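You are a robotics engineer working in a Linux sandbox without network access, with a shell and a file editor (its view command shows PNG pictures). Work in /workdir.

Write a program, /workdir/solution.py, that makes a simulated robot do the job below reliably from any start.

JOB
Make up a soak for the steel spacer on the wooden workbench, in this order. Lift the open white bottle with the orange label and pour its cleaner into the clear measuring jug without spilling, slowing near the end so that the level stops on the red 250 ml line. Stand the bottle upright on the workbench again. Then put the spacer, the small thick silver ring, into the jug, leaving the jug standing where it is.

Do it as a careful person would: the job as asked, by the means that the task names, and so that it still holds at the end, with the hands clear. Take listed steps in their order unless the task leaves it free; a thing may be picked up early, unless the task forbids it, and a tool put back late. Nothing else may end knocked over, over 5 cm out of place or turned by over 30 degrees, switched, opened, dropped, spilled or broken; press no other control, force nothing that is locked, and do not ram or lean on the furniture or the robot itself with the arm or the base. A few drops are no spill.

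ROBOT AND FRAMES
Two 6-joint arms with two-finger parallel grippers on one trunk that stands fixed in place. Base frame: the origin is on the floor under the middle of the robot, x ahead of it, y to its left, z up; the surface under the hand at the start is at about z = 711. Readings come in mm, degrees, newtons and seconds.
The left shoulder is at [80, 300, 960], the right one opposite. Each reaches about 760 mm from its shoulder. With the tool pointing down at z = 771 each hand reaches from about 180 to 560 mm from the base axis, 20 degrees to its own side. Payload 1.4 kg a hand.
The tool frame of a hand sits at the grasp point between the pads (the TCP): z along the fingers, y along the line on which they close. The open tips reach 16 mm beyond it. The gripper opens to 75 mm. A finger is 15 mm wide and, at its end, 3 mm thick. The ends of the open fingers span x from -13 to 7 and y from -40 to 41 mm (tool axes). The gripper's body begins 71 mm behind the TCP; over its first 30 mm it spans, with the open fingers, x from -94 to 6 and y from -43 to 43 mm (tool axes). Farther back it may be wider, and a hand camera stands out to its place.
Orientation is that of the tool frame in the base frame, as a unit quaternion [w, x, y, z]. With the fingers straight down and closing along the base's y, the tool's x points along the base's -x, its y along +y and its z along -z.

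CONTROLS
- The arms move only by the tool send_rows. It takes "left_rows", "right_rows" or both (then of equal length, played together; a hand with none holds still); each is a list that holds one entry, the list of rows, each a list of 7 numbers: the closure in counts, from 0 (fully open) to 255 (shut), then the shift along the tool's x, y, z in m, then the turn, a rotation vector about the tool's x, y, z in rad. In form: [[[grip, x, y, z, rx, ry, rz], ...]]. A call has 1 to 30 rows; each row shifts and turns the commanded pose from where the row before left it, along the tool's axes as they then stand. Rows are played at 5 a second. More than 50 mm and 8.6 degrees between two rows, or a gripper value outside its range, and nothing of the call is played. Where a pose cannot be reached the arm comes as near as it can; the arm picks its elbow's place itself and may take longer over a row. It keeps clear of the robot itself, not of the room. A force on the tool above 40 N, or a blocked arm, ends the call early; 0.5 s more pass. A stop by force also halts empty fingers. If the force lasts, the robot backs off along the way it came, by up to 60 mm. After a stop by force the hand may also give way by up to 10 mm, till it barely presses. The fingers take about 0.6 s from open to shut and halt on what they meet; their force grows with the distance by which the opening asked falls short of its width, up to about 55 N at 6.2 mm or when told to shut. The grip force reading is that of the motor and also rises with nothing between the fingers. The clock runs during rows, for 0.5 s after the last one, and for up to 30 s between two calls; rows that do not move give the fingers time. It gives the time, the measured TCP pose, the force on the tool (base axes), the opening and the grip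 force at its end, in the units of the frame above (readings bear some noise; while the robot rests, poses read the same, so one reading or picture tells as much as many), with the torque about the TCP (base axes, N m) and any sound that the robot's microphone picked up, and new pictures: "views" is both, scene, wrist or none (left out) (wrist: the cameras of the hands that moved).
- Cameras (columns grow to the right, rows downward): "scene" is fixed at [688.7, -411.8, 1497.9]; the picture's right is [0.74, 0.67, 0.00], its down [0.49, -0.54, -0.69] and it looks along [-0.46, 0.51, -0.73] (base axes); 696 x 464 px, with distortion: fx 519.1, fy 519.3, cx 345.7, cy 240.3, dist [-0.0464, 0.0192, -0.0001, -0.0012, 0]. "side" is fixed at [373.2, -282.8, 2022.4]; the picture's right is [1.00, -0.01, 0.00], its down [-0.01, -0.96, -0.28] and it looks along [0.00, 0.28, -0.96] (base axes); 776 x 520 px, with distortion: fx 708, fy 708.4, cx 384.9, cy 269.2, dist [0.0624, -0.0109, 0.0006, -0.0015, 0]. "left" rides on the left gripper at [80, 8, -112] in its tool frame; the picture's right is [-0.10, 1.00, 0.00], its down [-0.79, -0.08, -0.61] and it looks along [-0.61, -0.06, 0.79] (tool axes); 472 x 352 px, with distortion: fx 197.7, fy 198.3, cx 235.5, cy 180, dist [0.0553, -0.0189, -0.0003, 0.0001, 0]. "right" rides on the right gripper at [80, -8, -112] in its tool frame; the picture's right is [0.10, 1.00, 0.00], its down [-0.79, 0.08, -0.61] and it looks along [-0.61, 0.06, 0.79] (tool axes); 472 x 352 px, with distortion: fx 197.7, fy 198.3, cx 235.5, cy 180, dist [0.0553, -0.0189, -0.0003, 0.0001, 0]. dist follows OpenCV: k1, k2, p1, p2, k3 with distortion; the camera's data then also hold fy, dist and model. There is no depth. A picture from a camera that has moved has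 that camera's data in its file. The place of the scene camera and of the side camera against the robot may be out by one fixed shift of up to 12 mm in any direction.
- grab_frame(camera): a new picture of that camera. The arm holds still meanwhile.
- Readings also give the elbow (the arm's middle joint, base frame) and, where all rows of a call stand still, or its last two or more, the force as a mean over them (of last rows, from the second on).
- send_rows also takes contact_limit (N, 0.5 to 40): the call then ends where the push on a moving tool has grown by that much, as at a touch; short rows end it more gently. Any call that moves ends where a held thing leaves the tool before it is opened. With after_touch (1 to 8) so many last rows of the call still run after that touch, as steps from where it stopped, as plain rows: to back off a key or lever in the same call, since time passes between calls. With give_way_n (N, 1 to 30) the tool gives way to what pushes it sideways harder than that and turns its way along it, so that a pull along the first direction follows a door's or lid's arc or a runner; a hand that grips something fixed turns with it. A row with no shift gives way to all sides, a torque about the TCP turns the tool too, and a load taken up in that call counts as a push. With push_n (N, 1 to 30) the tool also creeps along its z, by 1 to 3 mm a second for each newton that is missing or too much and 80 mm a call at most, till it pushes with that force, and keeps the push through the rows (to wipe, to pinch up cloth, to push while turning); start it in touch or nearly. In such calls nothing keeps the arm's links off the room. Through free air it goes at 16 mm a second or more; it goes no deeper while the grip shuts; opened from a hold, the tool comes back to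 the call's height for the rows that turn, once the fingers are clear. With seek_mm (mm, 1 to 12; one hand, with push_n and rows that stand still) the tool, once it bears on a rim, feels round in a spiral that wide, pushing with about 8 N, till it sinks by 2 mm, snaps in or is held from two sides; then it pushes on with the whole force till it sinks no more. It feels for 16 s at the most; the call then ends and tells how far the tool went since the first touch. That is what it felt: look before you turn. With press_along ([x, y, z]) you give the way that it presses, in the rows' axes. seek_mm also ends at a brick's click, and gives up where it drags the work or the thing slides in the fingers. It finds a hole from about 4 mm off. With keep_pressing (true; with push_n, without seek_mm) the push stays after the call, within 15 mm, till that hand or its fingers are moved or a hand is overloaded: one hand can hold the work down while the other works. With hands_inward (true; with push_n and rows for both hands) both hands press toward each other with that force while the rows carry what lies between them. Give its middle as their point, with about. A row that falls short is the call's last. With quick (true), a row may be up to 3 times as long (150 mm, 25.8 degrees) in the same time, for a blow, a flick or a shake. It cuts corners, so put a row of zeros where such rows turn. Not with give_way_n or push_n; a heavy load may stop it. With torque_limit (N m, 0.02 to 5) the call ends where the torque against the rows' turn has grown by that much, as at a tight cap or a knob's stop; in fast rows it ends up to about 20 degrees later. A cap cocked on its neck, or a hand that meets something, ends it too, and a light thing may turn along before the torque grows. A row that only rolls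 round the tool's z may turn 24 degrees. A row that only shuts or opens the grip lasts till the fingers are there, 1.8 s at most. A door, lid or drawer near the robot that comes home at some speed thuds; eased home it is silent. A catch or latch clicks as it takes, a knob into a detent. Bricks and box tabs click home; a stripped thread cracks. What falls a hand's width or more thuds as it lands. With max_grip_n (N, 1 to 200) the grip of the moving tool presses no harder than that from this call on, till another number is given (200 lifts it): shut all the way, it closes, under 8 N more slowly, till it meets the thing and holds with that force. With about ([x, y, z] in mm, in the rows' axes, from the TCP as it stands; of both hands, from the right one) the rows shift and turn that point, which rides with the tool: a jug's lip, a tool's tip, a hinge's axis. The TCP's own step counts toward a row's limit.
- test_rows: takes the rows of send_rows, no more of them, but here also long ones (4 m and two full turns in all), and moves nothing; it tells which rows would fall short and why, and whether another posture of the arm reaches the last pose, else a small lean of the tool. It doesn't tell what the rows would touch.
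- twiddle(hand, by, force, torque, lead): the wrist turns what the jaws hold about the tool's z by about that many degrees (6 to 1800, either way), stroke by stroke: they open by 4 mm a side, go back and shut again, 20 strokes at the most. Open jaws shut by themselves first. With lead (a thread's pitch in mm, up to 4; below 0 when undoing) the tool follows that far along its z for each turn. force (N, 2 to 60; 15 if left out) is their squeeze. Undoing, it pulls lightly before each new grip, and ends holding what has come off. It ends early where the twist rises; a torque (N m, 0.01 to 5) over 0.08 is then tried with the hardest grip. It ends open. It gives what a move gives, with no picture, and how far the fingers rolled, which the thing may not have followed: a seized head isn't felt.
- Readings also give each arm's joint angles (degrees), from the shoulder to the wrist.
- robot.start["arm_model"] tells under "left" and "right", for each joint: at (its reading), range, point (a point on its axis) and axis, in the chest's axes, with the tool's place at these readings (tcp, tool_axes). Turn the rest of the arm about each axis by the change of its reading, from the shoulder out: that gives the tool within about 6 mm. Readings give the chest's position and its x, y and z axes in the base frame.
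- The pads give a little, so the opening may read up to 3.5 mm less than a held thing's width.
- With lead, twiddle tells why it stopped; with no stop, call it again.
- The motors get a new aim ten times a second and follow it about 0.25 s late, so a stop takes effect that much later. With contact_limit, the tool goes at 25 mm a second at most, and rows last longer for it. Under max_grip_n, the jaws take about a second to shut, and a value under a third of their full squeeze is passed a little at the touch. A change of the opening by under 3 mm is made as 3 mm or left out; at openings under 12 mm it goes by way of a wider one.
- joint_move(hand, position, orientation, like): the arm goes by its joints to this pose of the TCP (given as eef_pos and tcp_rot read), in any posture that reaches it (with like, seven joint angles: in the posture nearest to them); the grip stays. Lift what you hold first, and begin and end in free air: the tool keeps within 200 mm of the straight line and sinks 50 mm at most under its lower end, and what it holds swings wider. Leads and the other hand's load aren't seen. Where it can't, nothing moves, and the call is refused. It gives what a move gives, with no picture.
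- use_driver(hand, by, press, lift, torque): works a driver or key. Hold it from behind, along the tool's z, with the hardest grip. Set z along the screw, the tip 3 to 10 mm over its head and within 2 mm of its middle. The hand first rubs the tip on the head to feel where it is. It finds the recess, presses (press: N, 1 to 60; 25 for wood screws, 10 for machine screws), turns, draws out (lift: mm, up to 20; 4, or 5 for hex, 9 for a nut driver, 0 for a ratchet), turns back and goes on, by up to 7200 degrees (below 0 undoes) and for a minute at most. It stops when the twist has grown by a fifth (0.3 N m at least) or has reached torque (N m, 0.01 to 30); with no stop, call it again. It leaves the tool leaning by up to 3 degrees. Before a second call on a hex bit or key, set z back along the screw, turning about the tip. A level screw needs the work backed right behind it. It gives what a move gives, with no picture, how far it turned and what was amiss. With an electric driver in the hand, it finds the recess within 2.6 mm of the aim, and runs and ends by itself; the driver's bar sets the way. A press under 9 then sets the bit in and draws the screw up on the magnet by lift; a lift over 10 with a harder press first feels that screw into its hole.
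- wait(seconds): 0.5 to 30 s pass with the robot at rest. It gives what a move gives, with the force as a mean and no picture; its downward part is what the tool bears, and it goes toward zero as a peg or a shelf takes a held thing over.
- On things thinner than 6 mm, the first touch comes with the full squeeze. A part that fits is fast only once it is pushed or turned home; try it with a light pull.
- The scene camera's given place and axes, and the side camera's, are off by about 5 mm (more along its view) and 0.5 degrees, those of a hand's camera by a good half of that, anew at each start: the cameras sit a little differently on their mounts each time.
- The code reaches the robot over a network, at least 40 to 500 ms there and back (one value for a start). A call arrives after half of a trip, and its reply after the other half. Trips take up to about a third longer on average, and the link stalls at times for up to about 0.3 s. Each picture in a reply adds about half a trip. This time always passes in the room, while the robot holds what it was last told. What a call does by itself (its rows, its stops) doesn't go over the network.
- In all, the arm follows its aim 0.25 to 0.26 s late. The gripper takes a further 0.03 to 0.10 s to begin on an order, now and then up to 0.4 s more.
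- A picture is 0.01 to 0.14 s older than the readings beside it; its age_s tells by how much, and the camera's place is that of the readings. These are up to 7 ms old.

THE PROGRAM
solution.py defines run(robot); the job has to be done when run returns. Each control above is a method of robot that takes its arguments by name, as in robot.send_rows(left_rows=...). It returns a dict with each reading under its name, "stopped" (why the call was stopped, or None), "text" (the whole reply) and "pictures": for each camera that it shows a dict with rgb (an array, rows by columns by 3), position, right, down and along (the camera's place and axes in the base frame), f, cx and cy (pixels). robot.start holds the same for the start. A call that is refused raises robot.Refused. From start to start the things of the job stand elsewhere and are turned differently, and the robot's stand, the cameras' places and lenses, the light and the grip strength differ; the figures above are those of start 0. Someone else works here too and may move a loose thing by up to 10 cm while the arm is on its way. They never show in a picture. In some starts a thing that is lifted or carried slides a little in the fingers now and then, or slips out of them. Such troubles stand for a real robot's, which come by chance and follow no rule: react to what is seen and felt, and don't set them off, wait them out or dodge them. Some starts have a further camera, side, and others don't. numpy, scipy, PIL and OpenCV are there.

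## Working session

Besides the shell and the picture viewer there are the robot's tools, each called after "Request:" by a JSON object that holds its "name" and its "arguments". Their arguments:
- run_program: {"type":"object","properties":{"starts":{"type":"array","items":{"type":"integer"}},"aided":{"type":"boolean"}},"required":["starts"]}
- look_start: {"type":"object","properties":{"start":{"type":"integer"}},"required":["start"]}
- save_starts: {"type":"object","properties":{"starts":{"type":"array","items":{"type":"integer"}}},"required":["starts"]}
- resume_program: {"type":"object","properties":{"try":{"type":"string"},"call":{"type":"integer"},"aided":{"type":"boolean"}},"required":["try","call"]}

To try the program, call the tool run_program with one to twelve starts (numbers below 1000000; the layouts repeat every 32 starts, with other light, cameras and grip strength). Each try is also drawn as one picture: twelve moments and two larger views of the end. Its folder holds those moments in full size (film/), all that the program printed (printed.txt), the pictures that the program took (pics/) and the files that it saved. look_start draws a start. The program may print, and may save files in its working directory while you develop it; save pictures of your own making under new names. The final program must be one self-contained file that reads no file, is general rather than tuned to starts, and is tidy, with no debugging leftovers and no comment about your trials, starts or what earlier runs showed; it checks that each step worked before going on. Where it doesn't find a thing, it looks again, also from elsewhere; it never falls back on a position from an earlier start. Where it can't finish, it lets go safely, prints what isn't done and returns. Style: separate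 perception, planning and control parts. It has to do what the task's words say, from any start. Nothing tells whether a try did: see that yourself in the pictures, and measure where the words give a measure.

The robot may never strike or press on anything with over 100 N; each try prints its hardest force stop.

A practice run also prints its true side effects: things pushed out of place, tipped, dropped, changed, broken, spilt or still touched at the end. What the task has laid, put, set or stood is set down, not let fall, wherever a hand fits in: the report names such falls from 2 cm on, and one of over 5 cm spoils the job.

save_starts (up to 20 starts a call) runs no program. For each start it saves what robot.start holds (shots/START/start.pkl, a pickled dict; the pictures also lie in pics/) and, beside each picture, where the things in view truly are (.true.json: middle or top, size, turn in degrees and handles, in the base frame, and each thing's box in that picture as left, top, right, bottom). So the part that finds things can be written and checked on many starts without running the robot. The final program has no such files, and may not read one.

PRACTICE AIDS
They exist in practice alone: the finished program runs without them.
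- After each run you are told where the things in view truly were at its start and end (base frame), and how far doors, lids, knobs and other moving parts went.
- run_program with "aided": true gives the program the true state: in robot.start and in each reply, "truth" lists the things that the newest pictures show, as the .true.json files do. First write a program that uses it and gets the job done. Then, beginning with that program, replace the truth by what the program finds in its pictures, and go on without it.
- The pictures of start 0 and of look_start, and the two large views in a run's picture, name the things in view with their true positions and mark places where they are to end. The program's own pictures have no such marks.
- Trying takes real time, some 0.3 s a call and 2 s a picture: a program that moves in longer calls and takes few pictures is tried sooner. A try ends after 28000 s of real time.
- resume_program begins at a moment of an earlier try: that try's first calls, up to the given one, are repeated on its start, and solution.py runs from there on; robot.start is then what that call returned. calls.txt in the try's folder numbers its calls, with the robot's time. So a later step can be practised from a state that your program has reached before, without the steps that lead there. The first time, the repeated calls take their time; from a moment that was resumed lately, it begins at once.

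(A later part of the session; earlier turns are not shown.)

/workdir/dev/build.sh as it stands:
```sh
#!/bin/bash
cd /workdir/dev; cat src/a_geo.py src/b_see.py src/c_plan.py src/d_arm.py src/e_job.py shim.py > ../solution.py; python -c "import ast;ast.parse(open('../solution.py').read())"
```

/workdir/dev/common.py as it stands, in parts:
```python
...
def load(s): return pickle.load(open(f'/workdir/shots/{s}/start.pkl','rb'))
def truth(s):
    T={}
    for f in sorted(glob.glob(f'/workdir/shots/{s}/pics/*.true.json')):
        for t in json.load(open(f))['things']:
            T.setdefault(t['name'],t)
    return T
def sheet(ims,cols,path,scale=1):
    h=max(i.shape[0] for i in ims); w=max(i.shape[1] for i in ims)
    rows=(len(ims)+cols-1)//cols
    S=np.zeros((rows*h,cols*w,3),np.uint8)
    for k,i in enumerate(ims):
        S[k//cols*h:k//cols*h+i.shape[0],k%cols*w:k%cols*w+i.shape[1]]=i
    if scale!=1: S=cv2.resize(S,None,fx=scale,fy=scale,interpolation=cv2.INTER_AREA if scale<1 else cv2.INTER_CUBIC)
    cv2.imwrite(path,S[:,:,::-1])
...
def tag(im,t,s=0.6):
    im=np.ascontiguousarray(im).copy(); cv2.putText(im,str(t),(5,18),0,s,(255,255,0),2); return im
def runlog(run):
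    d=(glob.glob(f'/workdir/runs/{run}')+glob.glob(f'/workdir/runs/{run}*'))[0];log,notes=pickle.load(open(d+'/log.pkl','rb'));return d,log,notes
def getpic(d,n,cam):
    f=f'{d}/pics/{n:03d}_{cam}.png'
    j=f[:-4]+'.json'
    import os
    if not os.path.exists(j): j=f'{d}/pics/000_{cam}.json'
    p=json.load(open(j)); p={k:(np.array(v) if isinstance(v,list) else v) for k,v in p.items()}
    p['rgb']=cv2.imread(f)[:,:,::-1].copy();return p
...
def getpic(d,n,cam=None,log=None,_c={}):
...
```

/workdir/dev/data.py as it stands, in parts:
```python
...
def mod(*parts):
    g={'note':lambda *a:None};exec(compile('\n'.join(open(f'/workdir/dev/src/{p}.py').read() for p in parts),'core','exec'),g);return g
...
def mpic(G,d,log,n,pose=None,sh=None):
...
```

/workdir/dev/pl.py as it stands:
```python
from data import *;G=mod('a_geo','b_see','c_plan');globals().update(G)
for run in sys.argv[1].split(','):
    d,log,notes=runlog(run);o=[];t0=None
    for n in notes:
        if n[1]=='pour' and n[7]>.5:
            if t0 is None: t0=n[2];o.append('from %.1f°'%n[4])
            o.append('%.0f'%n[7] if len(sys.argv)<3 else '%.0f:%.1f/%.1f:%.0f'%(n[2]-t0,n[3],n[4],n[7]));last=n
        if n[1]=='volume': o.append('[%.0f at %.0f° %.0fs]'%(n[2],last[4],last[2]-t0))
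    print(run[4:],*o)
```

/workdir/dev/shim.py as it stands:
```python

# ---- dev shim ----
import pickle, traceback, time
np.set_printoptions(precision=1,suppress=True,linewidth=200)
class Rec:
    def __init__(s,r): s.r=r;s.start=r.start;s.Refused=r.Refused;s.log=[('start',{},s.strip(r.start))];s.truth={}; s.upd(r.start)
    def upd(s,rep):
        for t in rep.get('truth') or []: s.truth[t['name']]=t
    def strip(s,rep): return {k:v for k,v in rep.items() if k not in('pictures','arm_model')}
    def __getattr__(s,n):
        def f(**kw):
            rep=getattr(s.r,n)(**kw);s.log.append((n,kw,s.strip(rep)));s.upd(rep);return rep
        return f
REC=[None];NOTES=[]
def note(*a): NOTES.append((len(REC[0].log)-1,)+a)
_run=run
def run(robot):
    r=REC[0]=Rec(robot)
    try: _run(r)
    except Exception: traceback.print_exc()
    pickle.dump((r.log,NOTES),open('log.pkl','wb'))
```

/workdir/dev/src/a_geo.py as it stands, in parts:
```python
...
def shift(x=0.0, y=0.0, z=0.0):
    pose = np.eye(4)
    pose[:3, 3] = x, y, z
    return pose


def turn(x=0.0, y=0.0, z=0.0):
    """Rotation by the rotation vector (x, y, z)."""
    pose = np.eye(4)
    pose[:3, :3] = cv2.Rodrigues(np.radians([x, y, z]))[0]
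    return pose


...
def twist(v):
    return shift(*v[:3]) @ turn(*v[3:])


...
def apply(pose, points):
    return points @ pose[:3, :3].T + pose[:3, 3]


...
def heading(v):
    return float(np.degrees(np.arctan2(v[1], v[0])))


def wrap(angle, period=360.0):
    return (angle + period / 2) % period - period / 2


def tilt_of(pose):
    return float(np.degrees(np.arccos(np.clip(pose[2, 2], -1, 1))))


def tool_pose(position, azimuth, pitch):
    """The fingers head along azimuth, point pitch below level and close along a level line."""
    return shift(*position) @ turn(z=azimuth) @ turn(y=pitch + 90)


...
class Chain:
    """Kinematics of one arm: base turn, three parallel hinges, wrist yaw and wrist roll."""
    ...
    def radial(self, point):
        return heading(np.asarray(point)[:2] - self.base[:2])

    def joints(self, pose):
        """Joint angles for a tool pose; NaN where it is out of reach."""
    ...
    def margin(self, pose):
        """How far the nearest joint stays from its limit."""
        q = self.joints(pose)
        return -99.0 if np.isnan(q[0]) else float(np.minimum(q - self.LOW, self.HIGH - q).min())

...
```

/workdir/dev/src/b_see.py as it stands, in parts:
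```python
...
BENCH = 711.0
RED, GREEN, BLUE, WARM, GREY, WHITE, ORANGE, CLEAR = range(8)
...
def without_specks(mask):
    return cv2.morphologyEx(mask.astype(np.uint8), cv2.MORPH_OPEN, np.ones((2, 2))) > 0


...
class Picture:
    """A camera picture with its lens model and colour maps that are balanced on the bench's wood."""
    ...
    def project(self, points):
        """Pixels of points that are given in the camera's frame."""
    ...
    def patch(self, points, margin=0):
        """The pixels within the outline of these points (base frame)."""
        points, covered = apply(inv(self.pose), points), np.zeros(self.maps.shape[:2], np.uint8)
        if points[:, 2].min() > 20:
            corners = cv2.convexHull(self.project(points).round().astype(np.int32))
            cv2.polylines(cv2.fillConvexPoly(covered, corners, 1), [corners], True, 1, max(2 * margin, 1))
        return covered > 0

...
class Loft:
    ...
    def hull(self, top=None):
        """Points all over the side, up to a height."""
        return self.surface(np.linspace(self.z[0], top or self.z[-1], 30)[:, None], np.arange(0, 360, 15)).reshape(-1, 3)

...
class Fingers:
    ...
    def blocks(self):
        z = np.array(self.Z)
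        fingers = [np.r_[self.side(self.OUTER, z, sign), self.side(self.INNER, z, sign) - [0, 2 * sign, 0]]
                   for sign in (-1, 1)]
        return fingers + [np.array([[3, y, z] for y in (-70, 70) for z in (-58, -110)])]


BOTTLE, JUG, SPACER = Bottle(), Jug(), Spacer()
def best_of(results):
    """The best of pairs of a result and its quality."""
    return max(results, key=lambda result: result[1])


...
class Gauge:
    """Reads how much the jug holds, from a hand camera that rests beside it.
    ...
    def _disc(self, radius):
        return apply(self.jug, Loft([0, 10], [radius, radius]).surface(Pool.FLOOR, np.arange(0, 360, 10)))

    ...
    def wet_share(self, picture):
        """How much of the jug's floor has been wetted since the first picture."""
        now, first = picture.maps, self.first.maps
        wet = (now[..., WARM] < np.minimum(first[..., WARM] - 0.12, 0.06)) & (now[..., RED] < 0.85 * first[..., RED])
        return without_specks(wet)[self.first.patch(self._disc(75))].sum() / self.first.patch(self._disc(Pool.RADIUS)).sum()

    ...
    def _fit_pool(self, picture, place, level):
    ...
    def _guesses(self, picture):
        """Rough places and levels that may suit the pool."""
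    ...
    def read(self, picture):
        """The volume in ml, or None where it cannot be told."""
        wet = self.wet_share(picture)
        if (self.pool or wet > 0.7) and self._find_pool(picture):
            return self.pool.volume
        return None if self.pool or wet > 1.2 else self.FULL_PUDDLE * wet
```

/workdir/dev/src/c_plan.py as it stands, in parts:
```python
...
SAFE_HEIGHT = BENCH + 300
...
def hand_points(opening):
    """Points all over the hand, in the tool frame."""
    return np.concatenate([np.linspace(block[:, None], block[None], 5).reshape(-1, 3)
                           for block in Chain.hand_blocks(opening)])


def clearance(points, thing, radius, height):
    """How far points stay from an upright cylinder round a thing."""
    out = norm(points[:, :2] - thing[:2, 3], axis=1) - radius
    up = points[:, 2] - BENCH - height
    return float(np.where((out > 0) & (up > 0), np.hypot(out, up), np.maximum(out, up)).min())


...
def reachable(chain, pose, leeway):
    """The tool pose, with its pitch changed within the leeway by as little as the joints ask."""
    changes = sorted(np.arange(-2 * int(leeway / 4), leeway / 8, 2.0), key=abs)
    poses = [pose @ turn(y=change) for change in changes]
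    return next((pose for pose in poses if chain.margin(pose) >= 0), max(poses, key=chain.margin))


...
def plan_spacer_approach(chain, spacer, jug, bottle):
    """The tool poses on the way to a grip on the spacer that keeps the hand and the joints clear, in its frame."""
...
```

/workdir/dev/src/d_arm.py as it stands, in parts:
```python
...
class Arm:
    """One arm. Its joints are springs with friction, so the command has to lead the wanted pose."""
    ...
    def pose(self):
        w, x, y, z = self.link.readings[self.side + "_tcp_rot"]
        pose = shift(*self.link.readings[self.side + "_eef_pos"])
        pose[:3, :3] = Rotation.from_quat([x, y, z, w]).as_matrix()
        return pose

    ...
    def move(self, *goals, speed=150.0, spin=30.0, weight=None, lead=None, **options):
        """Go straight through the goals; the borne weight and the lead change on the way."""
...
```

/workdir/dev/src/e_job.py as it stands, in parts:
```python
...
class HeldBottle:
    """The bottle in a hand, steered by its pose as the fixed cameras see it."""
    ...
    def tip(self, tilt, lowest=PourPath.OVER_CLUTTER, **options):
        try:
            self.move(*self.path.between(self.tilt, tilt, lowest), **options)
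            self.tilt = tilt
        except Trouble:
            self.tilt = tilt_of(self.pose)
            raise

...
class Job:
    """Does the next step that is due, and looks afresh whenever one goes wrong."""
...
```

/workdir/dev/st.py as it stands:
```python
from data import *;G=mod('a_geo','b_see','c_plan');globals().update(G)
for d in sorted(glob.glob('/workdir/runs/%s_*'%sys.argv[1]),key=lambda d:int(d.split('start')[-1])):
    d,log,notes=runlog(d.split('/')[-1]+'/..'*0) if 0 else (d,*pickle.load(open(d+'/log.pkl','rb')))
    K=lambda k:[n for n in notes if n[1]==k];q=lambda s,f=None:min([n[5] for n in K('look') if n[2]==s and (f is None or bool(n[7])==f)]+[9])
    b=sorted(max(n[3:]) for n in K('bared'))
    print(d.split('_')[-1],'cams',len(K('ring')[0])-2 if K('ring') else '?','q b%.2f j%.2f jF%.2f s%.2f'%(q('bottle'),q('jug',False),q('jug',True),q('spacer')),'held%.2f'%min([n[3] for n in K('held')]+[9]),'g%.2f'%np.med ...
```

```bash
cd /workdir/dev; python st.py 018; python pl.py 018_start15,018_start16,018_start17,018_start18,018_start19,018_start20,018_start21,018_start22,018_start23,018_start24; cat > t27.py <<'E'
from data import *;G=mod('a_geo','b_see','c_plan');globals().update(G)
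ch=Chain('left')
for run in ['018_start19','018_start21']:
    d,log,notes=runlog(run)
    F={n[2]:n[3] for n in notes if n[1]=='find'}
    print(run,{k:v[:2,3] for k,v in F.items()},[ (n[0],n[1],n[2]) for n in notes[-8:]])
    way=plan_spacer_approach(ch,F['spacer'],F['jug'],F['bottle'])
    for w in way:
        p=F['spacer']@w; print(p[:3,3],heading(p[:,2]),np.degrees(np.arcsin(-p[2,2])),ch.joints(p))
    goal=reachable(ch,F['spacer']@way[0],40)
    for up in np.arange(SAFE_HEIGHT-goal[2,3],10,-45.):
        p=reachable(ch,shift(z=up)@goal,up);print(up,np.degrees(np.arcsin(-p[2,2])),ch.joints(p))
E
python t27.py
```

```text
start15 cams 2 q b0.30 j0.12 jF0.20 s0.32 held0.54 g0.64 bared ['0.00', '0.00'] drift 0/0.97 unsure [] ring ['0.01', '0.54'] turns 1 t4
start16 cams 2 q b0.44 j0.30 jF0.23 s0.41 held0.51 g0.53 bared ['0.00', '0.01'] drift 4/0.97 unsure [] ring ['0.01', '0.54'] turns 1 t5
start17 cams 2 q b0.42 j0.34 jF0.33 s0.57 held0.45 g0.54 bared ['0.00', '0.01'] drift 4/0.94 unsure [('jug', 1)] ring ['0.05', '0.73'] turns 1 t5
start18 cams 2 q b0.42 j0.26 jF0.43 s0.47 held0.47 g0.54 bared ['0.00', '0.00'] drift 4/0.95 unsure [] ring ['0.04', '0.46'] turns 1 t3
start19 cams 2 q b0.35 j0.34 jF9.00 s9.00 held0.58 g0.57 bared ['0.00', '0.00'] drift 0/0.94 unsure [] ring ['0.02', '0.02', '0.01', '0.01', '0.01', '0.01', '0.02', '0.01'] turns 1 t3
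start20 cams 2 q b0.39 j0.35 jF0.30 s0.47 held0.50 g0.54 bared ['0.00', '0.00'] drift 2/0.95 unsure [] ring ['0.01', '0.49'] turns 1 t5
start21 cams 2 q b0.44 j0.32 jF9.00 s9.00 held0.53 g0.58 bared ['0.00', '0.00'] drift 2/0.95 unsure [] ring ['0.01', '0.02', '0.02', '0.01', '0.02', '0.01', '0.02', '0.02'] turns 1 t4
start22 cams 2 q b0.42 j0.27 jF0.35 s0.58 held0.48 g0.57 bared ['0.00', '0.00'] drift 2/0.96 unsure [('jug', 1)] ring ['0.01', '0.45'] turns 1 t4
start23 cams 2 q b0.32 j0.36 jF0.29 s0.53 held0.33 g0.59 bared ['0.00', '0.00'] drift 4/0.95 unsure [] ring ['0.03', '0.03', '0.46'] turns 1 t5
start24 cams 2 q b0.44 j0.32 jF0.29 s0.71 held0.50 g0.56 bared ['0.00', '0.00'] drift 2/0.96 unsure [] ring ['0.03', '0.58'] turns 1 t4
start15 from 88.5° 1 10 16 16 21 108 133 147 150 152 156 162 171 179 194 207 224 235 244 [248 at 95° 26s]
start16 from 86.6° 1 8 21 42 51 61 80 99 110 124 139 155 171 187 199 210 218 227 235 231 239 246 [249 at 94° 22s]
start17 from 87.7° 2 9 25 36 49 64 91 109 130 148 170 185 199 215 226 237 245 [244 at 95° 21s]
start18 from 88.5° 8 19 38 41 60 68 89 108 121 133 148 168 181 194 206 217 225 233 240 246 [250 at 95° 20s]
start19 from 85.7° 2 12 28 48 68 98 127 162 189 211 223 232 234 239 242 249 251 [253 at 93° 31s]
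start20 from 86.1° 3 11 25 44 53 69 93 110 132 145 161 176 189 201 215 227 236 243 [243 at 93° 20s] 242 242 243 244 246 249 253 [257 at 93° 34s]
start21 from 83.6° 1 5 14 26 39 47 59 79 100 116 124 137 152 162 177 192 206 213 225 235 243 [245 at 90° 19s]
start22 from 81.6° 1 2 2 7 22 52 52 59 69 92 110 126 141 148 170 175 186 201 212 224 234 240 249 [252 at 90° 22s]
start23 from 84.3° 2 9 25 41 49 65 87 110 126 143 158 170 192 207 222 234 [237 at 91° 18s] 237 237 237 237 237 238 243 247 249 252 [250 at 90° 36s]
start24 from 81.6° 2 2 2 2 16 56 79 104 124 149 168 192 203 217 228 238 242 248 [247 at 89° 24s]
018_start19 {'jug': array([482.2,  10.7]), 'bottle': array([ 414.1, -149.8]), 'spacer': array([532.9, 138.8])} [(201, 'find', 'jug'), (201, 'ring', np.float64(0.01278429850935936)), (201, 'find', 'spacer'), (201, 'trouble', 'a pose is out of reach'), (203, 'find', 'jug'), (203, 'ring', np.float64(0.007378153502941132)), (203, 'find', 'spacer'), (203, 'trouble', 'a pose is out of reach')]
[532.9 138.8 841. ] -98.82414052202347 46.0 [ -9.2  57.3  55.1  67.3 -44.   89.5]
[532.9 138.8 786. ] -98.82414052202347 46.0 [ -9.2  61.2  60.4  58.1 -44.   89.5]
[532.9 138.8 753. ] -98.82414052202347 46.0 [ -9.2  64.5  61.7  53.4 -44.   89.5]
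[532.9 138.8 731. ] -98.82414052202347 46.0 [ -9.2  67.1  61.8  50.7 -44.   89.5]
170.0 46.0 [nan nan nan nan nan nan]
125.0 46.0 [nan nan nan nan nan nan]
80.0 46.0 [ -9.2  57.7  36.   85.9 -44.   89.5]
35.0 46.0 [ -9.2  56.2  49.1  74.3 -44.   89.5]
018_start21 {'jug': array([472. ,  68.4]), 'bottle': array([ 417.3, -224. ]), 'spacer': array([525.5, 204.3])} [(209, 'find', 'jug'), (209, 'ring', np.float64(0.00522063672542572)), (209, 'find', 'spacer'), (209, 'trouble', 'a pose is out of reach'), (211, 'find', 'jug'), (211, 'ring', np.float64(0.0074526420794427395)), (211, 'find', 'spacer'), (211, 'trouble', 'a pose is out of reach')]
[525.5 204.3 841. ] -91.62085703139059 46.0 [ -1.5  50.5  67.6  62.  -44.   90.2]
[525.5 204.3 786. ] -91.62085703139059 46.0 [ -1.5  55.2  72.   52.9 -44.   90.2]
[525.5 204.3 753. ] -91.62085703139059 46.0 [ -1.5  58.8  73.2  48.1 -44.   90.2]
[525.5 204.3 731. ] -91.62085703139059 46.0 [ -1.5  61.6  73.3  45.2 -44.   90.2]
170.0 46.0 [nan nan nan nan nan nan]
125.0 46.0 [ -1.5  50.5  39.   90.6 -44.   90.2]
80.0 46.0 [ -1.5  48.   53.9  78.2 -44.   90.2]
35.0 46.0 [ -1.5  48.7  62.9  68.6 -44.   90.2]
```

```bash
cd /workdir/dev; python pl.py 018_start15,018_start20,018_start17 v | cut -c1-1800; python tl.py 018_start20,018_start24,018_start23 | sed 's/.*volume/.../' | cut -c1-1500
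```

```text
start15 from 88.5° 0:87.7/88.5:1 1:88.8/89.5:10 3:89.5/90.3:16 4:90.1/91.0:16 5:90.9/92.3:21 7:91.6/92.7:108 9:90.3/92.2:133 10:88.8/90.6:147 12:89.5/90.9:150 13:90.2/91.1:152 15:91.0/91.4:156 16:91.7/92.3:162 17:92.4/92.9:171 19:93.0/93.8:179 20:93.7/94.4:194 22:94.2/95.2:207 23:94.3/95.2:224 24:94.3/95.1:235 26:93.3/94.9:244 [248 at 95° 26s]
start20 from 86.1° 0:86.5/86.1:3 1:87.4/87.2:11 2:88.0/87.9:25 4:88.5/88.5:44 5:89.1/89.0:53 6:89.7/89.8:69 7:90.2/90.1:93 8:90.7/90.5:110 10:91.1/90.9:132 11:91.4/91.2:145 12:91.9/91.7:161 13:92.4/92.2:176 14:92.7/92.4:189 15:93.0/92.6:201 16:93.1/92.7:215 18:93.1/92.6:227 19:93.1/92.8:236 20:93.1/92.8:243 [243 at 93° 20s] 28:90.6/90.3:242 29:91.2/91.0:242 30:91.8/91.7:243 31:92.2/92.0:244 32:92.5/92.6:246 33:92.7/92.6:249 34:92.9/92.9:253 [257 at 93° 34s]
start17 from 87.7° 0:87.7/87.7:2 1:88.7/88.4:9 2:89.4/89.2:25 4:90.0/89.8:36 5:90.5/90.3:49 6:91.1/91.2:64 8:91.7/91.7:91 9:92.3/92.4:109 10:92.7/92.6:130 12:93.3/93.0:148 13:93.8/93.8:170 14:94.2/93.8:185 16:94.5/94.4:199 17:94.7/94.6:215 18:94.7/94.7:226 20:94.7/94.8:237 21:94.7/94.8:245 [244 at 95° 21s]
== 018_start20
... 257.3 | 203 held q0.50 corr[-1, -3, -4] 6° err[3, -12, -2] -1° | 206 held q0.52 corr[4, 1, 1] 7° err[6, -7, -1] -0° | 209 B[439,-297,844,40,0] d6.3 | 210 B[439,-297,838,40,0] d5.7 | 211 B[441,-298,835,41,1] d3.1 | 212 B[444,-297,835,41,1] d0.4 | 214 B[446,-297,835,41,0] | 219 find bottle [452, -306, -138] 0 | 221 find jug [462, -28, 0] 0 ring 0.01 0.01 find spacer [341, 118, 0] 0 | 225 s q0.58 t2 [328,118,709] | 230 s q0.50 t2 [329,121,708] | 236 s q0.47 t3 [331,124,710] | 241 spacer 33.1 | 242 S[326,130,763,-167,1] | 243 S[462,-25,915,-174,10] | 246 j q0.39 t1 [446,-32,709] | 247 S[450,-30,871,-175,11] | 248 S[452,-31,872,-175,11] | 249 S[453,-32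,876,-175,10] | 252 j q0.30 t1 [447,-29,710] | 253 S[449,-27,812,-176,11] | 254 S[449,-30,811,-176,11] | 255 S[452,-32,813,-176,10] | 259 S[451,-31,724,-175,0] | 263 ring 0.49 0.40 | 
== 018_start24
... 246.9 | 166 held q0.50 corr[3, -2, 0] 6° err[14, -2, 0] 1° | 170 held q0.56 corr[-1, 0, -1] 7° err[13, -1, 0] -0° | 173 d6.3 | 174 B[394,-227,841,-133,1] d5.8 | 175 B[394,-227,836,-133,1] d6.0 | 176 B[399,-226,836,-133,2] d0.1 | 178 B[403,-225,835,-133,0] | 183 find bottle [417, -226, 48] 0 | 185 find jug [501, -21, 0] 0 ring 0.01 0.03 find spacer [570, 91, 0] 0 | 189 s q0.74 t2 [562,85,706] | 195 s q0.71 t3 [561,83,707] | 201 s q0.71 t3 [559,80,708] | 207 S[560,91,720,96,0] spacer 32.8 | 208 S[555,92,755,96,1] | 209 S[496,-12,909,153,20] | 212 j q0.38 t1 [497,-23,709] | 213 S[491,-16,867,153,22] | 214 S[492,-18,870,153,21] | 215 S[495,-20,873,153,21] | 218 j q0.29 t1 [496,-26,710] | 219 S[489,-18,807,152,22] | 220 S[491,-20,806,152,21] | 221 S[490,-19,802,152,21] | 224 S[489,-18,799,152,22] | 225 S[479,-12,724,152,0] | 229 ring 0.46 0.58 | 
== 018_start23
... 249.5 | 201 held q0.34 corr[1, 4, -5] 1° err[-5, 5, 7] -1° | 204 held q0.41 corr[-1, -3, -9] 1° err[-4, 4, -1] -0° | 207 held q0.41 corr[1, 0, -5] 2° err[-4, 4, -2] 0° | 210 B[379,-282,845,-130,0] d4.1 | 211 B[380,-282,839,-130,0] d6.7 | 212 B[381,-283,835,-130,0] d3.6 | 213 B[384,-282,835,-130,0] d0.6 | 220 find bottle [378, -276, 49] 0 | 222 find jug [398, 46, 0] 0 ring 0.01 0.03 find spacer [388, 243, 0] 0 | 226 s q0.61 t2 [391,245,706] | 232 s q0.53 t2 [393,244,705] | 238 s q0.56 t2 [395,242,705] | 242 spacer 33.0 | 243 S[387,244,762,29,2] | 244 S[396,173,720,25,0] STOP stopped in row 11 (left hand): the held thing left the tool; the commanded pose is now the measured one trouble a move ended early (stopped in row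 11 (left hand): the held thing left the tool; the commanded pose is now the measured one) | 249 find jug [398, 46, 0] 0 ring 0.00 0.03 find spacer [390, 175, 0] 0 | 253 s q0.70 t1 [399,168,709] | 259 s q0.68 t1 [400,168,708] | 265 s q0.66 t1 [400,168,707] | 271 S[393,172,720,24,0] spacer 33.0 | 272 S[386,173,763,24,2] | 273 S[391,48,916,67,18] | 276 j q0.32 t2 [401,48,710] | 277 S[389,44,880,67,18] | 278 S[392,42,881,67,18] | 279 S[395,39,884,67,17] | 282 j q0.29 t2 [403,48,710] | 283 S[390,44,816,66,18] | 285 S[395,40,820,66,17] | 288 S[393,42,819,66,17] | 289 S[389,46,724,67,0] | 293 ring 0.46 0.20 | 
```

```bash
cd /workdir/dev; cat > t28.py <<'E'
from data import *;G=mod('a_geo','b_see','c_plan');globals().update(G)
ims=[]
for spec in sys.argv[1:]:
    run,first,count=spec.split(':');d,log,notes=runlog(run)
    P=[n for n in notes if n[1]=='pour'];k0=next(i for i,n in enumerate(P) if n[7]>0.9)
    L=[n for n in notes if n[1]=='look' and n[2]=='jug' and n[0]<P[0][0]][-1]
    for n in P[k0+int(first):k0+int(first)+int(count)]:
        p=mpic(G,d,log,n[0],L[3]);c=p.project(apply(inv(p.pose)@L[4],np.array([0,0,30.])))
        im=cv2.getRectSubPix(p.rgb,(120,100),tuple(map(float,c)))[::-1,::-1]
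        ims.append(tag(cv2.resize(im,None,fx=2.6,fy=2.6,interpolation=cv2.INTER_CUBIC),'%.0f %.1f'%(n[7],n[4])))
sheet(ims,5,'/workdir/v/a.png')
E
python t28.py 018_start15:-1:10
```

```text
(no output)
```

View /workdir/v/a.png

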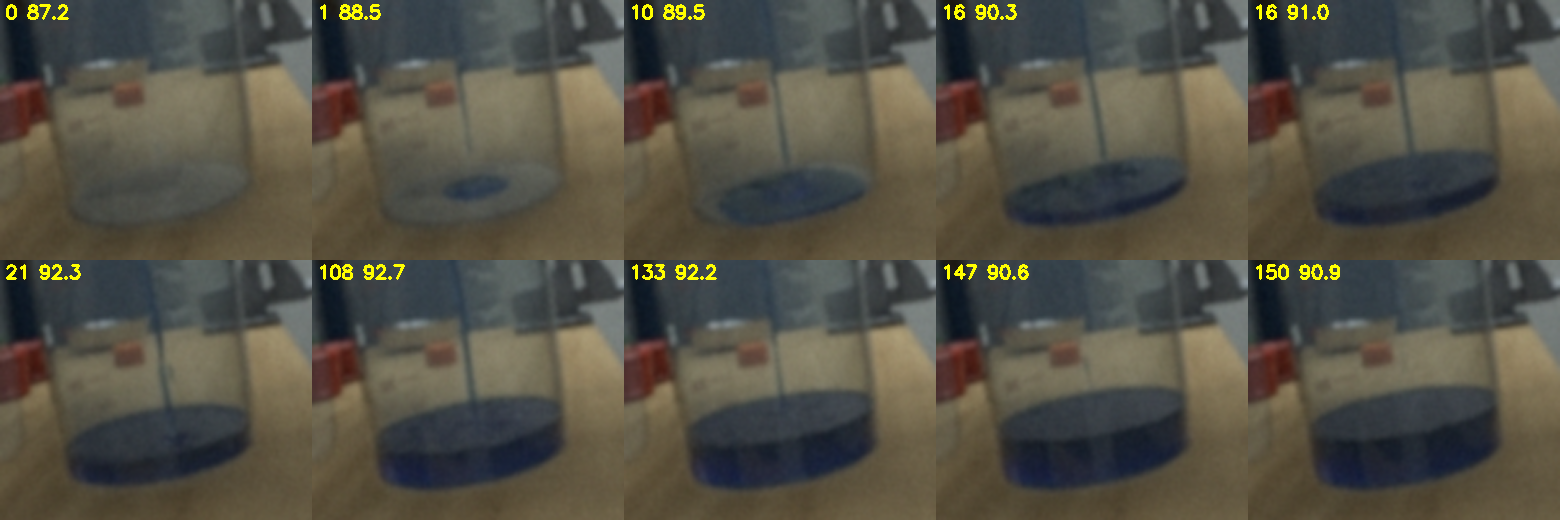

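```bash
cd /workdir/dev; cat > t29.py <<'E'
from data import *;G=mod('a_geo','b_see','c_plan');globals().update(G)
np.set_printoptions(precision=2)
for d in sorted(glob.glob('/workdir/runs/01[78]_*')):
    run=d.split('/')[-1];log,notes=pickle.load(open(d+'/log.pkl','rb'))
    P=[n for n in notes if n[1]=='pour']
    if not P: continue
    k0=next(i for i,n in enumerate(P) if n[7]>5)
    L=[n for n in notes if n[1]=='look' and n[2]=='jug' and n[0]<P[0][0]][-1]
    fix=inv(Picture(getpic(d,L[0]),False).pose)@L[3]
    def pic(n):
        p=mpic(G,d,log,n);p.pose=p.pose@fix;return p
    first=pic(L[0]-1);g=Gauge(first,L[4],None);m=first.patch(g._disc(35));big=first.patch(g._disc(75));A=first.patch(g._disc(48)).sum()
    def alt(p):
        now,f=p.maps,first.maps
        wet=(now[...,WARM]<f[...,WARM]-0.07)&(now[...,WARM]<0.15)&(now[...,RED]<0.8*f[...,RED])
        return without_specks(wet)[big].sum()/A
    ps=[pic(n[0]) for n in P[k0-2:k0+4]]
    last=ps[4]
    print(run,'first W %.2f R %.2f | pool W %.2f R %.2f |'%(np.median(first.maps[m,WARM]),np.median(first.maps[m,RED]),np.median(last.maps[m,WARM]),np.median(last.maps[m,RED])),np.array([g.wet_share(p) for p in ps]),np.array([alt(p) for p in ps]),'dry max %.2f'%max(alt(pic(n[0])) for n in P[:k0-8:2]))
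E
python t29.py
```

```text
017_start11 first W 0.25 R 0.78 | pool W -0.11 R 0.49 | [0.   0.07 0.28 0.73 0.93 1.12] [0.02 0.09 0.25 0.72 0.96 1.17] dry max 0.06
017_start12 first W 0.24 R 0.78 | pool W -0.14 R 0.48 | [0.   0.11 0.53 1.   1.22 1.34] [0.   0.1  0.51 1.02 1.26 1.4 ] dry max 0.00
017_start13 first W 0.22 R 0.83 | pool W -0.16 R 0.49 | [0.   0.05 0.32 0.79 1.01 1.15] [0.01 0.04 0.31 0.82 1.05 1.2 ] dry max 0.01
017_start14 first W 0.24 R 0.78 | pool W -0.14 R 0.49 | [0.08 0.09 0.29 0.75 1.04 1.14] [0.06 0.07 0.27 0.75 1.08 1.18] dry max 0.01
017_start4 first W 0.21 R 0.82 | pool W -0.14 R 0.50 | [0.   0.12 0.46 0.8  1.   1.13] [0.   0.11 0.44 0.82 1.03 1.18] dry max 0.00
017_start8 first W 0.21 R 0.80 | pool W -0.17 R 0.50 | [0.05 0.05 0.3  0.75 1.04 1.23] [0.04 0.04 0.28 0.75 1.06 1.25] dry max 0.00
017_start9 first W 0.24 R 0.79 | pool W -0.12 R 0.50 | [0.   0.09 0.45 0.91 1.09 1.19] [0.   0.08 0.44 0.96 1.16 1.26] dry max 0.01
018_start15 first W 0.15 R 0.55 | pool W -0.23 R 0.47 | [0.   0.03 0.31 0.5  0.49 0.66] [0.   0.01 0.14 0.36 0.37 0.53] dry max 0.00
018_start16 first W 0.24 R 0.76 | pool W -0.13 R 0.47 | [0.   0.03 0.24 0.67 0.86 1.08] [0.02 0.03 0.22 0.7  0.95 1.17] dry max 0.06
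018_start17 first W 0.26 R 0.79 | pool W -0.13 R 0.46 | [0.   0.05 0.29 0.78 0.98 1.17] [0.1  0.14 0.35 0.83 1.06 1.23] dry max 0.15
018_start18 first W 0.25 R 0.79 | pool W -0.12 R 0.48 | [0.   0.01 0.24 0.58 0.8  0.99] [0.01 0.01 0.24 0.6  0.86 1.04] dry max 0.06
018_start19 first W 0.25 R 0.80 | pool W -0.11 R 0.49 | [0.   0.05 0.36 0.88 1.12 1.22] [0.   0.05 0.35 0.92 1.18 1.28] dry max 0.00
018_start20 first W 0.24 R 0.84 | pool W -0.11 R 0.51 | [0.   0.08 0.35 0.79 1.07 1.24] [0.   0.07 0.34 0.81 1.12 1.29] dry max 0.00
018_start21 first W 0.23 R 0.84 | pool W -0.10 R 0.53 | [0.03 0.15 0.44 0.8  0.99 1.17] [0.02 0.14 0.43 0.82 1.02 1.23] dry max 0.00
018_start22 first W 0.21 R 0.83 | pool W -0.16 R 0.48 | [0.05 0.07 0.23 0.7  0.91 1.12] [0.05 0.06 0.22 0.7  0.93 1.16] dry max 0.00
018_start23 first W 0.24 R 0.80 | pool W -0.13 R 0.50 | [0.01 0.07 0.27 0.77 1.03 1.21] [0.   0.06 0.26 0.78 1.07 1.26] dry max 0.00
018_start24 first W 0.25 R 0.83 | pool W -0.10 R 0.50 | [0.06 0.06 0.5  1.1  1.31 1.49] [0.05 0.05 0.51 1.18 1.42 1.54] dry max 0.00
```

```bash
cd /workdir/dev; python - <<'E'
def sub(f,a,b):
    s=open('src/'+f).read(); assert s.count(a)==1,(f,a,s.count(a)); open('src/'+f,'w').write(s.replace(a,b))
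sub('b_see.py','''        wet = (now[..., WARM] < np.minimum(first[..., WARM] - 0.12, 0.06)) & (now[..., RED] < 0.85 * first[..., RED])
''','''        darker_or_blue = (now[..., RED] < 0.85 * first[..., RED]) | (now[..., WARM] < -0.05)
        wet = (now[..., WARM] < np.minimum(first[..., WARM] - 0.12, 0.06)) & darker_or_blue
''')
s=open('t29.py').read()
s=s[:s.index("    def alt")]+'''    ps=[pic(n[0]) for n in P[k0-1:k0+4]];o=[]
    for p in ps:
        g=Gauge(first,L[4],None);w=g.wet_share(p)
        (pl,lv),q=best_of(g._fit_pool(p,*guess) for guess in g._guesses(p))
        o.append('w%.2f q%.2f l%.1f'%(w,q,lv))
    print(run,' | '.join(o),'dry max %.2f'%max(g.wet_share(pic(n[0])) for n in P[:k0-8:2]))
'''
open('t29.py','w').write(s)
E
python t29.py
```

```text
017_start11 w0.07 q0.04 l10.5 | w0.28 q0.09 l12.6 | w0.73 q0.21 l14.5 | w0.93 q0.50 l9.8 | w1.12 q0.58 l10.8 dry max 0.00
017_start12 w0.11 q0.05 l14.9 | w0.53 q0.09 l12.3 | w1.00 q0.50 l7.4 | w1.22 q0.57 l10.2 | w1.34 q0.54 l12.7 dry max 0.00
017_start13 w0.05 q0.15 l6.0 | w0.32 q0.10 l16.2 | w0.79 q0.37 l8.5 | w1.01 q0.55 l9.8 | w1.15 q0.62 l10.7 dry max 0.00
017_start14 w0.09 q0.03 l11.6 | w0.29 q0.06 l16.4 | w0.75 q0.26 l7.7 | w1.04 q0.56 l9.0 | w1.14 q0.57 l11.6 dry max 0.00
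017_start4 w0.12 q0.06 l12.1 | w0.46 q0.10 l14.9 | w0.80 q0.33 l10.0 | w1.00 q0.46 l10.6 | w1.13 q0.58 l11.2 dry max 0.00
017_start8 w0.05 q0.07 l13.2 | w0.30 q0.11 l11.6 | w0.75 q0.39 l7.9 | w1.05 q0.58 l9.4 | w1.24 q0.64 l11.8 dry max 0.00
017_start9 w0.09 q0.04 l11.8 | w0.45 q0.09 l14.3 | w0.91 q0.48 l7.2 | w1.09 q0.57 l9.3 | w1.19 q0.57 l12.0 dry max 0.00
018_start15 w0.14 q0.10 l22.0 | w0.59 q0.17 l14.1 | w0.82 q0.47 l9.3 | w0.97 q0.56 l11.4 | w1.05 q0.56 l14.0 dry max 0.00
018_start16 w0.03 q0.06 l6.0 | w0.24 q0.05 l9.9 | w0.67 q0.13 l22.1 | w0.86 q0.51 l9.7 | w1.08 q0.55 l10.9 dry max 0.00
018_start17 w0.05 q0.06 l21.0 | w0.29 q0.06 l10.4 | w0.78 q0.19 l14.8 | w0.99 q0.57 l8.9 | w1.17 q0.60 l10.7 dry max 0.00
018_start18 w0.01 q0.10 l6.0 | w0.24 q0.06 l13.1 | w0.58 q0.18 l14.4 | w0.80 q0.56 l9.2 | w0.99 q0.60 l9.6 dry max 0.00
018_start19 w0.05 q0.03 l9.2 | w0.36 q0.09 l10.6 | w0.88 q0.47 l7.5 | w1.13 q0.60 l10.6 | w1.22 q0.58 l13.3 dry max 0.00
018_start20 w0.08 q0.04 l12.0 | w0.35 q0.08 l11.4 | w0.79 q0.33 l7.8 | w1.07 q0.61 l10.0 | w1.24 q0.60 l11.2 dry max 0.00
018_start21 w0.15 q0.06 l12.4 | w0.44 q0.12 l7.8 | w0.80 q0.35 l7.6 | w0.99 q0.54 l9.4 | w1.17 q0.60 l10.4 dry max 0.00
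018_start22 w0.07 q0.07 l21.3 | w0.23 q0.07 l11.5 | w0.70 q0.25 l7.3 | w0.91 q0.54 l11.1 | w1.12 q0.62 l11.1 dry max 0.00
018_start23 w0.07 q0.04 l14.9 | w0.27 q0.06 l15.9 | w0.77 q0.23 l7.3 | w1.03 q0.56 l9.6 | w1.21 q0.61 l10.8 dry max 0.00
018_start24 w0.06 q0.04 l22.9 | w0.50 q0.22 l10.4 | w1.10 q0.48 l11.7 | w1.31 q0.56 l14.7 | w1.49 q0.58 l18.1 dry max 0.00
```

```bash
cd /workdir/dev; python - <<'E'
def sub(f,a,b):
    s=open('src/'+f).read(); assert s.count(a)==1,(f,a,s.count(a)); open('src/'+f,'w').write(s.replace(a,b))
sub('b_see.py','(self.pool or wet > 0.7)','(self.pool or wet > 0.5)')
sub('c_plan.py','''    """The tool pose, with its pitch changed within the leeway by as little as the joints ask."""
    changes = sorted(np.arange(-2 * int(leeway / 4), leeway / 8, 2.0), key=abs)
    poses = [pose @ turn(y=change) for change in changes]
    return next((pose for pose in poses if chain.margin(pose) >= 0), max(poses, key=chain.margin))
''','''    """The tool pose, with its heading and pitch changed within the leeway by as little as the joints ask."""
    def changed(swing, pitch):
        return shift(*pose[:3, 3]) @ turn(z=swing) @ shift(*-pose[:3, 3]) @ pose @ turn(y=pitch)

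    outward = np.clip(wrap(chain.radial(pose[:3, 3]) - heading(pose[:, 2])), -leeway / 2, leeway / 2)
    changes = [(swing, pitch) for swing in np.linspace(0, outward, 1 + int(abs(outward) / 8))
               for pitch in np.arange(-2 * int(leeway / 4), leeway / 8, 2.0)]
    best = pose
    for change in sorted(changes, key=norm):
        if chain.margin(best) >= 0:
            break
        best = max(best, changed(*change), key=chain.margin)
    return best
''')
E
cat > dry.py <<'E'
"""kinematic dry run of the job with perfect perception"""
from data import *
import random
G=mod('a_geo','b_see','c_plan','d_arm','e_job');globals().update(G)
def quat(T):
    x,y,z,w=Rotation.from_matrix(T[:3,:3]).as_quat();return [w,x,y,z]
class World: pass
class FakeLink:
    def __init__(s,robot):
        s.W=robot;s.fixed_cameras=['side','scene'];s.T={'left':tool_pose([398,300,884],0,90),'right':tool_pose([398,-300,884],0,90)};s.o={'left':75.,'right':75.};s.t=0;s.upd()
    def upd(s):
        s.readings={'clock':s.t,'pictures':{'left':0,'right':0}}
        for k in s.T: s.readings.update({k+'_eef_pos':s.T[k][:3,3],k+'_tcp_rot':quat(s.T[k]),k+'_grip_width':s.o[k]})
    def play(s,side,rows,**kw):
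        W=s.W
        for r in rows:
            assert norm(r[1:4])<0.05 and np.degrees(norm(r[4:]))<8.6,r
            s.T[side]=T=s.T[side]@twist(np.r_[np.array(r[1:4])*1000,np.degrees(r[4:])]);s.t+=.2
            if r[0]==255 and side not in W.held:
                name='spacer' if side=='left' else 'bottle';W.held[side]=(name,inv(T)@W.P[name]);s.o[side]=33. if side=='left' else (59. if T[2,3]<BENCH+180 else 35.)
            elif r[0]<255:
                s.o[side]=75*(1-r[0]/255)
                if side in W.held:
                    name,_=W.held.pop(side);W.P[name]=shift(*W.P[name][:2,3],BENCH)@turn(z=heading(W.P[name][:,0]))
            if side in W.held: W.P[W.held[side][0]]=T@W.held[side][1]
            ch=Chain(side);m=ch.margin(T);key=W.phase
            W.rec('m',key,m)
            if m>-90:
                B=ch.blocks(T,s.o[side]);hp=apply(T,hand_points(s.o[side]));lp=np.concatenate([np.linspace(b[:,None],b[None],4).reshape(-1,3) for b in B[:4]])
                if not(side=='left' and key=='add_spacer' and norm(T[:2,3]-W.P['jug'][:2,3])<12): W.rec('jug',key,min(clearance(p,W.P['jug'],62,145) for p in(hp,lp)))
                if side=='left': W.rec('bot',key,min(clearance(p,W.P['bottle'],45,250) for p in(hp,lp)) if 'right' not in W.held or tilt_of(W.P['bottle'])<3 else 99)
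                W.rec('bench',key,lp[:,2].min()-BENCH)
                o='left' if side=='right' else 'right';op=np.r_[apply(s.T[o],hand_points(75))[::7],np.concatenate(Chain(o).blocks(s.T[o],75)[:4])]
                me=np.r_[hp[::7],lp[::5]]
                if side in W.held and side=='right': me=np.r_[me,apply(W.P['bottle'],BOTTLE.hull()[::11])]
                W.rec('arms',key,norm(op[:,None]-me[None],axis=-1).min())
        s.upd()
    def wait(s,t): pass
class FakeEyes:
    def __init__(s,link,arms): s.W=link.W
    def calibrate_hands(s): pass
    def align_fixed(s,*a): pass
    def overview(s): return []
    def picture(s,c): return None
    def find(s,shape,*a): return s.W.P[shape.NAME].copy()
    def confirm(s,shape): return []
    def close_look(s,arm,shape,guess,*a): return guess
G['Link']=FakeLink;G['Eyes']=FakeEyes;G['Gauge']=lambda *a:None
HeldBottle.observe=lambda s:None
Arm.sag=lambda s,q:np.zeros(6);Arm.weigh=lambda s:None;Arm._lead_toward=lambda s,g:np.zeros(6)
Arm.touch_down=lambda s,most:s.move(shift(z=-10)@s.goal)
def fill(s,g): s.held.tip(100);s.held.tip(86);return 250
Job.fill=fill
Job.spacer_is_in=lambda s,p:norm(s.link.W.P['spacer'][:2,3]-s.link.W.P['jug'][:2,3])<30
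G['print']=lambda *a:None
def trial(P):
    W=World();W.P={k:v.copy() for k,v in P.items()};W.P['jug']=shift(*P['jug'][:3,3]);W.held={};R={}
    def rec(k,ph,v):
        if v<R.get(k,(1e9,))[0]: R[k]=(v,ph)
    W.rec=rec;J=Job(W)
    for n in('take_bottle','watch_jug','put_bottle_down','take_spacer'):
        def wrapf(f,n):
            def g(*a):
                old,W.phase=W.phase,n;r=f(*a);W.phase=old;return r
            return g
        setattr(J,n,wrapf(getattr(J,n),n))
    try:
        for st in(J.get_ready,J.pour_cleaner,J.stand_bottle,J.add_spacer): W.phase=st.__name__;st()
    except Trouble as t: R['fail']=(0,W.phase+' '+str(t))
    return R
def layout(seed):
    P=poses(truth(seed%32));rng=np.random.default_rng(seed)
    if seed>=32:
        for _ in range(100):
            Q=dict(P);k=rng.choice(list(P));a=rng.uniform(0,6.3);r=rng.uniform(30,100)
            Q[k]=shift(r*np.cos(a),r*np.sin(a))@P[k]@turn(z=rng.uniform(-180,180))
            D=lambda a,b:norm((Q[a]-Q[b])[:2,3])
            if D('jug','bottle')>135 and D('jug','spacer')>100 and 320<Q[k][0,3]<(600 if k=='spacer' else 540): return Q,k
    return P,'-'
if __name__=='__main__':
    for seed in range(int(sys.argv[1]),int(sys.argv[2])):
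        P,k=layout(seed);R=trial(P)
        lim=dict(m=-3,jug=12,bot=20,bench=10,arms=25,fail=1)
        bad={a:'%.0f %s'%b for a,b in R.items() if b[0]<lim[a]}
        if bad: print(seed,k,{a:P[a][:2,3].astype(int).tolist() for a in P},bad,flush=True)
E
(time python dry.py 0 32) 2>&1 | tail -40
```

```text
real	3m24.691s
user	2m37.720s
sys	0m47.116s
```

```bash
cd /workdir/dev; ./build.sh; export OMP_NUM_THREADS=1 OPENBLAS_NUM_THREADS=1; (timeout 560 python dry.py 32 130 > /tmp/d1.txt 2>&1 &) ; timeout 560 python dry.py 130 228 > /tmp/d2.txt 2>&1; sleep 5; cat /tmp/d1.txt /tmp/d2.txt
```

```text
(no output)
```

```bash
cd /workdir/dev; export OMP_NUM_THREADS=1 OPENBLAS_NUM_THREADS=1; time python - <<'E'
from dry import *
for seed in (19,21,9,13,40,51,83,115,147):
    P,k=layout(seed);R=trial(P);print(seed,k,{a:'%.0f %s'%b for a,b in R.items()})
E
```

```text
19 - {'m': '1 take_spacer', 'jug': '25 pour_cleaner', 'bench': '94 take_spacer', 'arms': '111 pour_cleaner', 'bot': '70 add_spacer'}
21 - {'m': '0 take_spacer', 'jug': '25 pour_cleaner', 'bench': '94 take_spacer', 'arms': '106 pour_cleaner', 'bot': '179 add_spacer'}
9 - {'m': '1 take_bottle', 'jug': '25 pour_cleaner', 'bench': '80 take_spacer', 'arms': '106 pour_cleaner', 'bot': '220 add_spacer'}
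13 - {'m': '2 get_ready', 'jug': '25 pour_cleaner', 'bench': '79 take_spacer', 'arms': '123 pour_cleaner', 'bot': '130 add_spacer'}
40 jug {'m': '2 get_ready', 'jug': '25 pour_cleaner', 'bench': '114 take_spacer', 'arms': '113 pour_cleaner', 'bot': '38 add_spacer'}
51 jug {'m': '1 take_spacer', 'jug': '12 take_spacer', 'bench': '94 take_spacer', 'arms': '106 pour_cleaner', 'bot': '103 add_spacer'}
83 bottle {'m': '1 take_spacer', 'jug': '25 pour_cleaner', 'bench': '94 take_spacer', 'arms': '111 pour_cleaner', 'bot': '48 add_spacer'}
115 spacer {'m': '0 add_spacer', 'jug': '25 pour_cleaner', 'bench': '86 take_spacer', 'arms': '111 pour_cleaner', 'bot': '70 add_spacer'}
147 bottle {'m': '1 take_spacer', 'jug': '25 pour_cleaner', 'bench': '94 take_spacer', 'arms': '111 pour_cleaner', 'bot': '127 add_spacer'}
real	0m57.366s
user	0m43.861s
sys	0m13.484s
```

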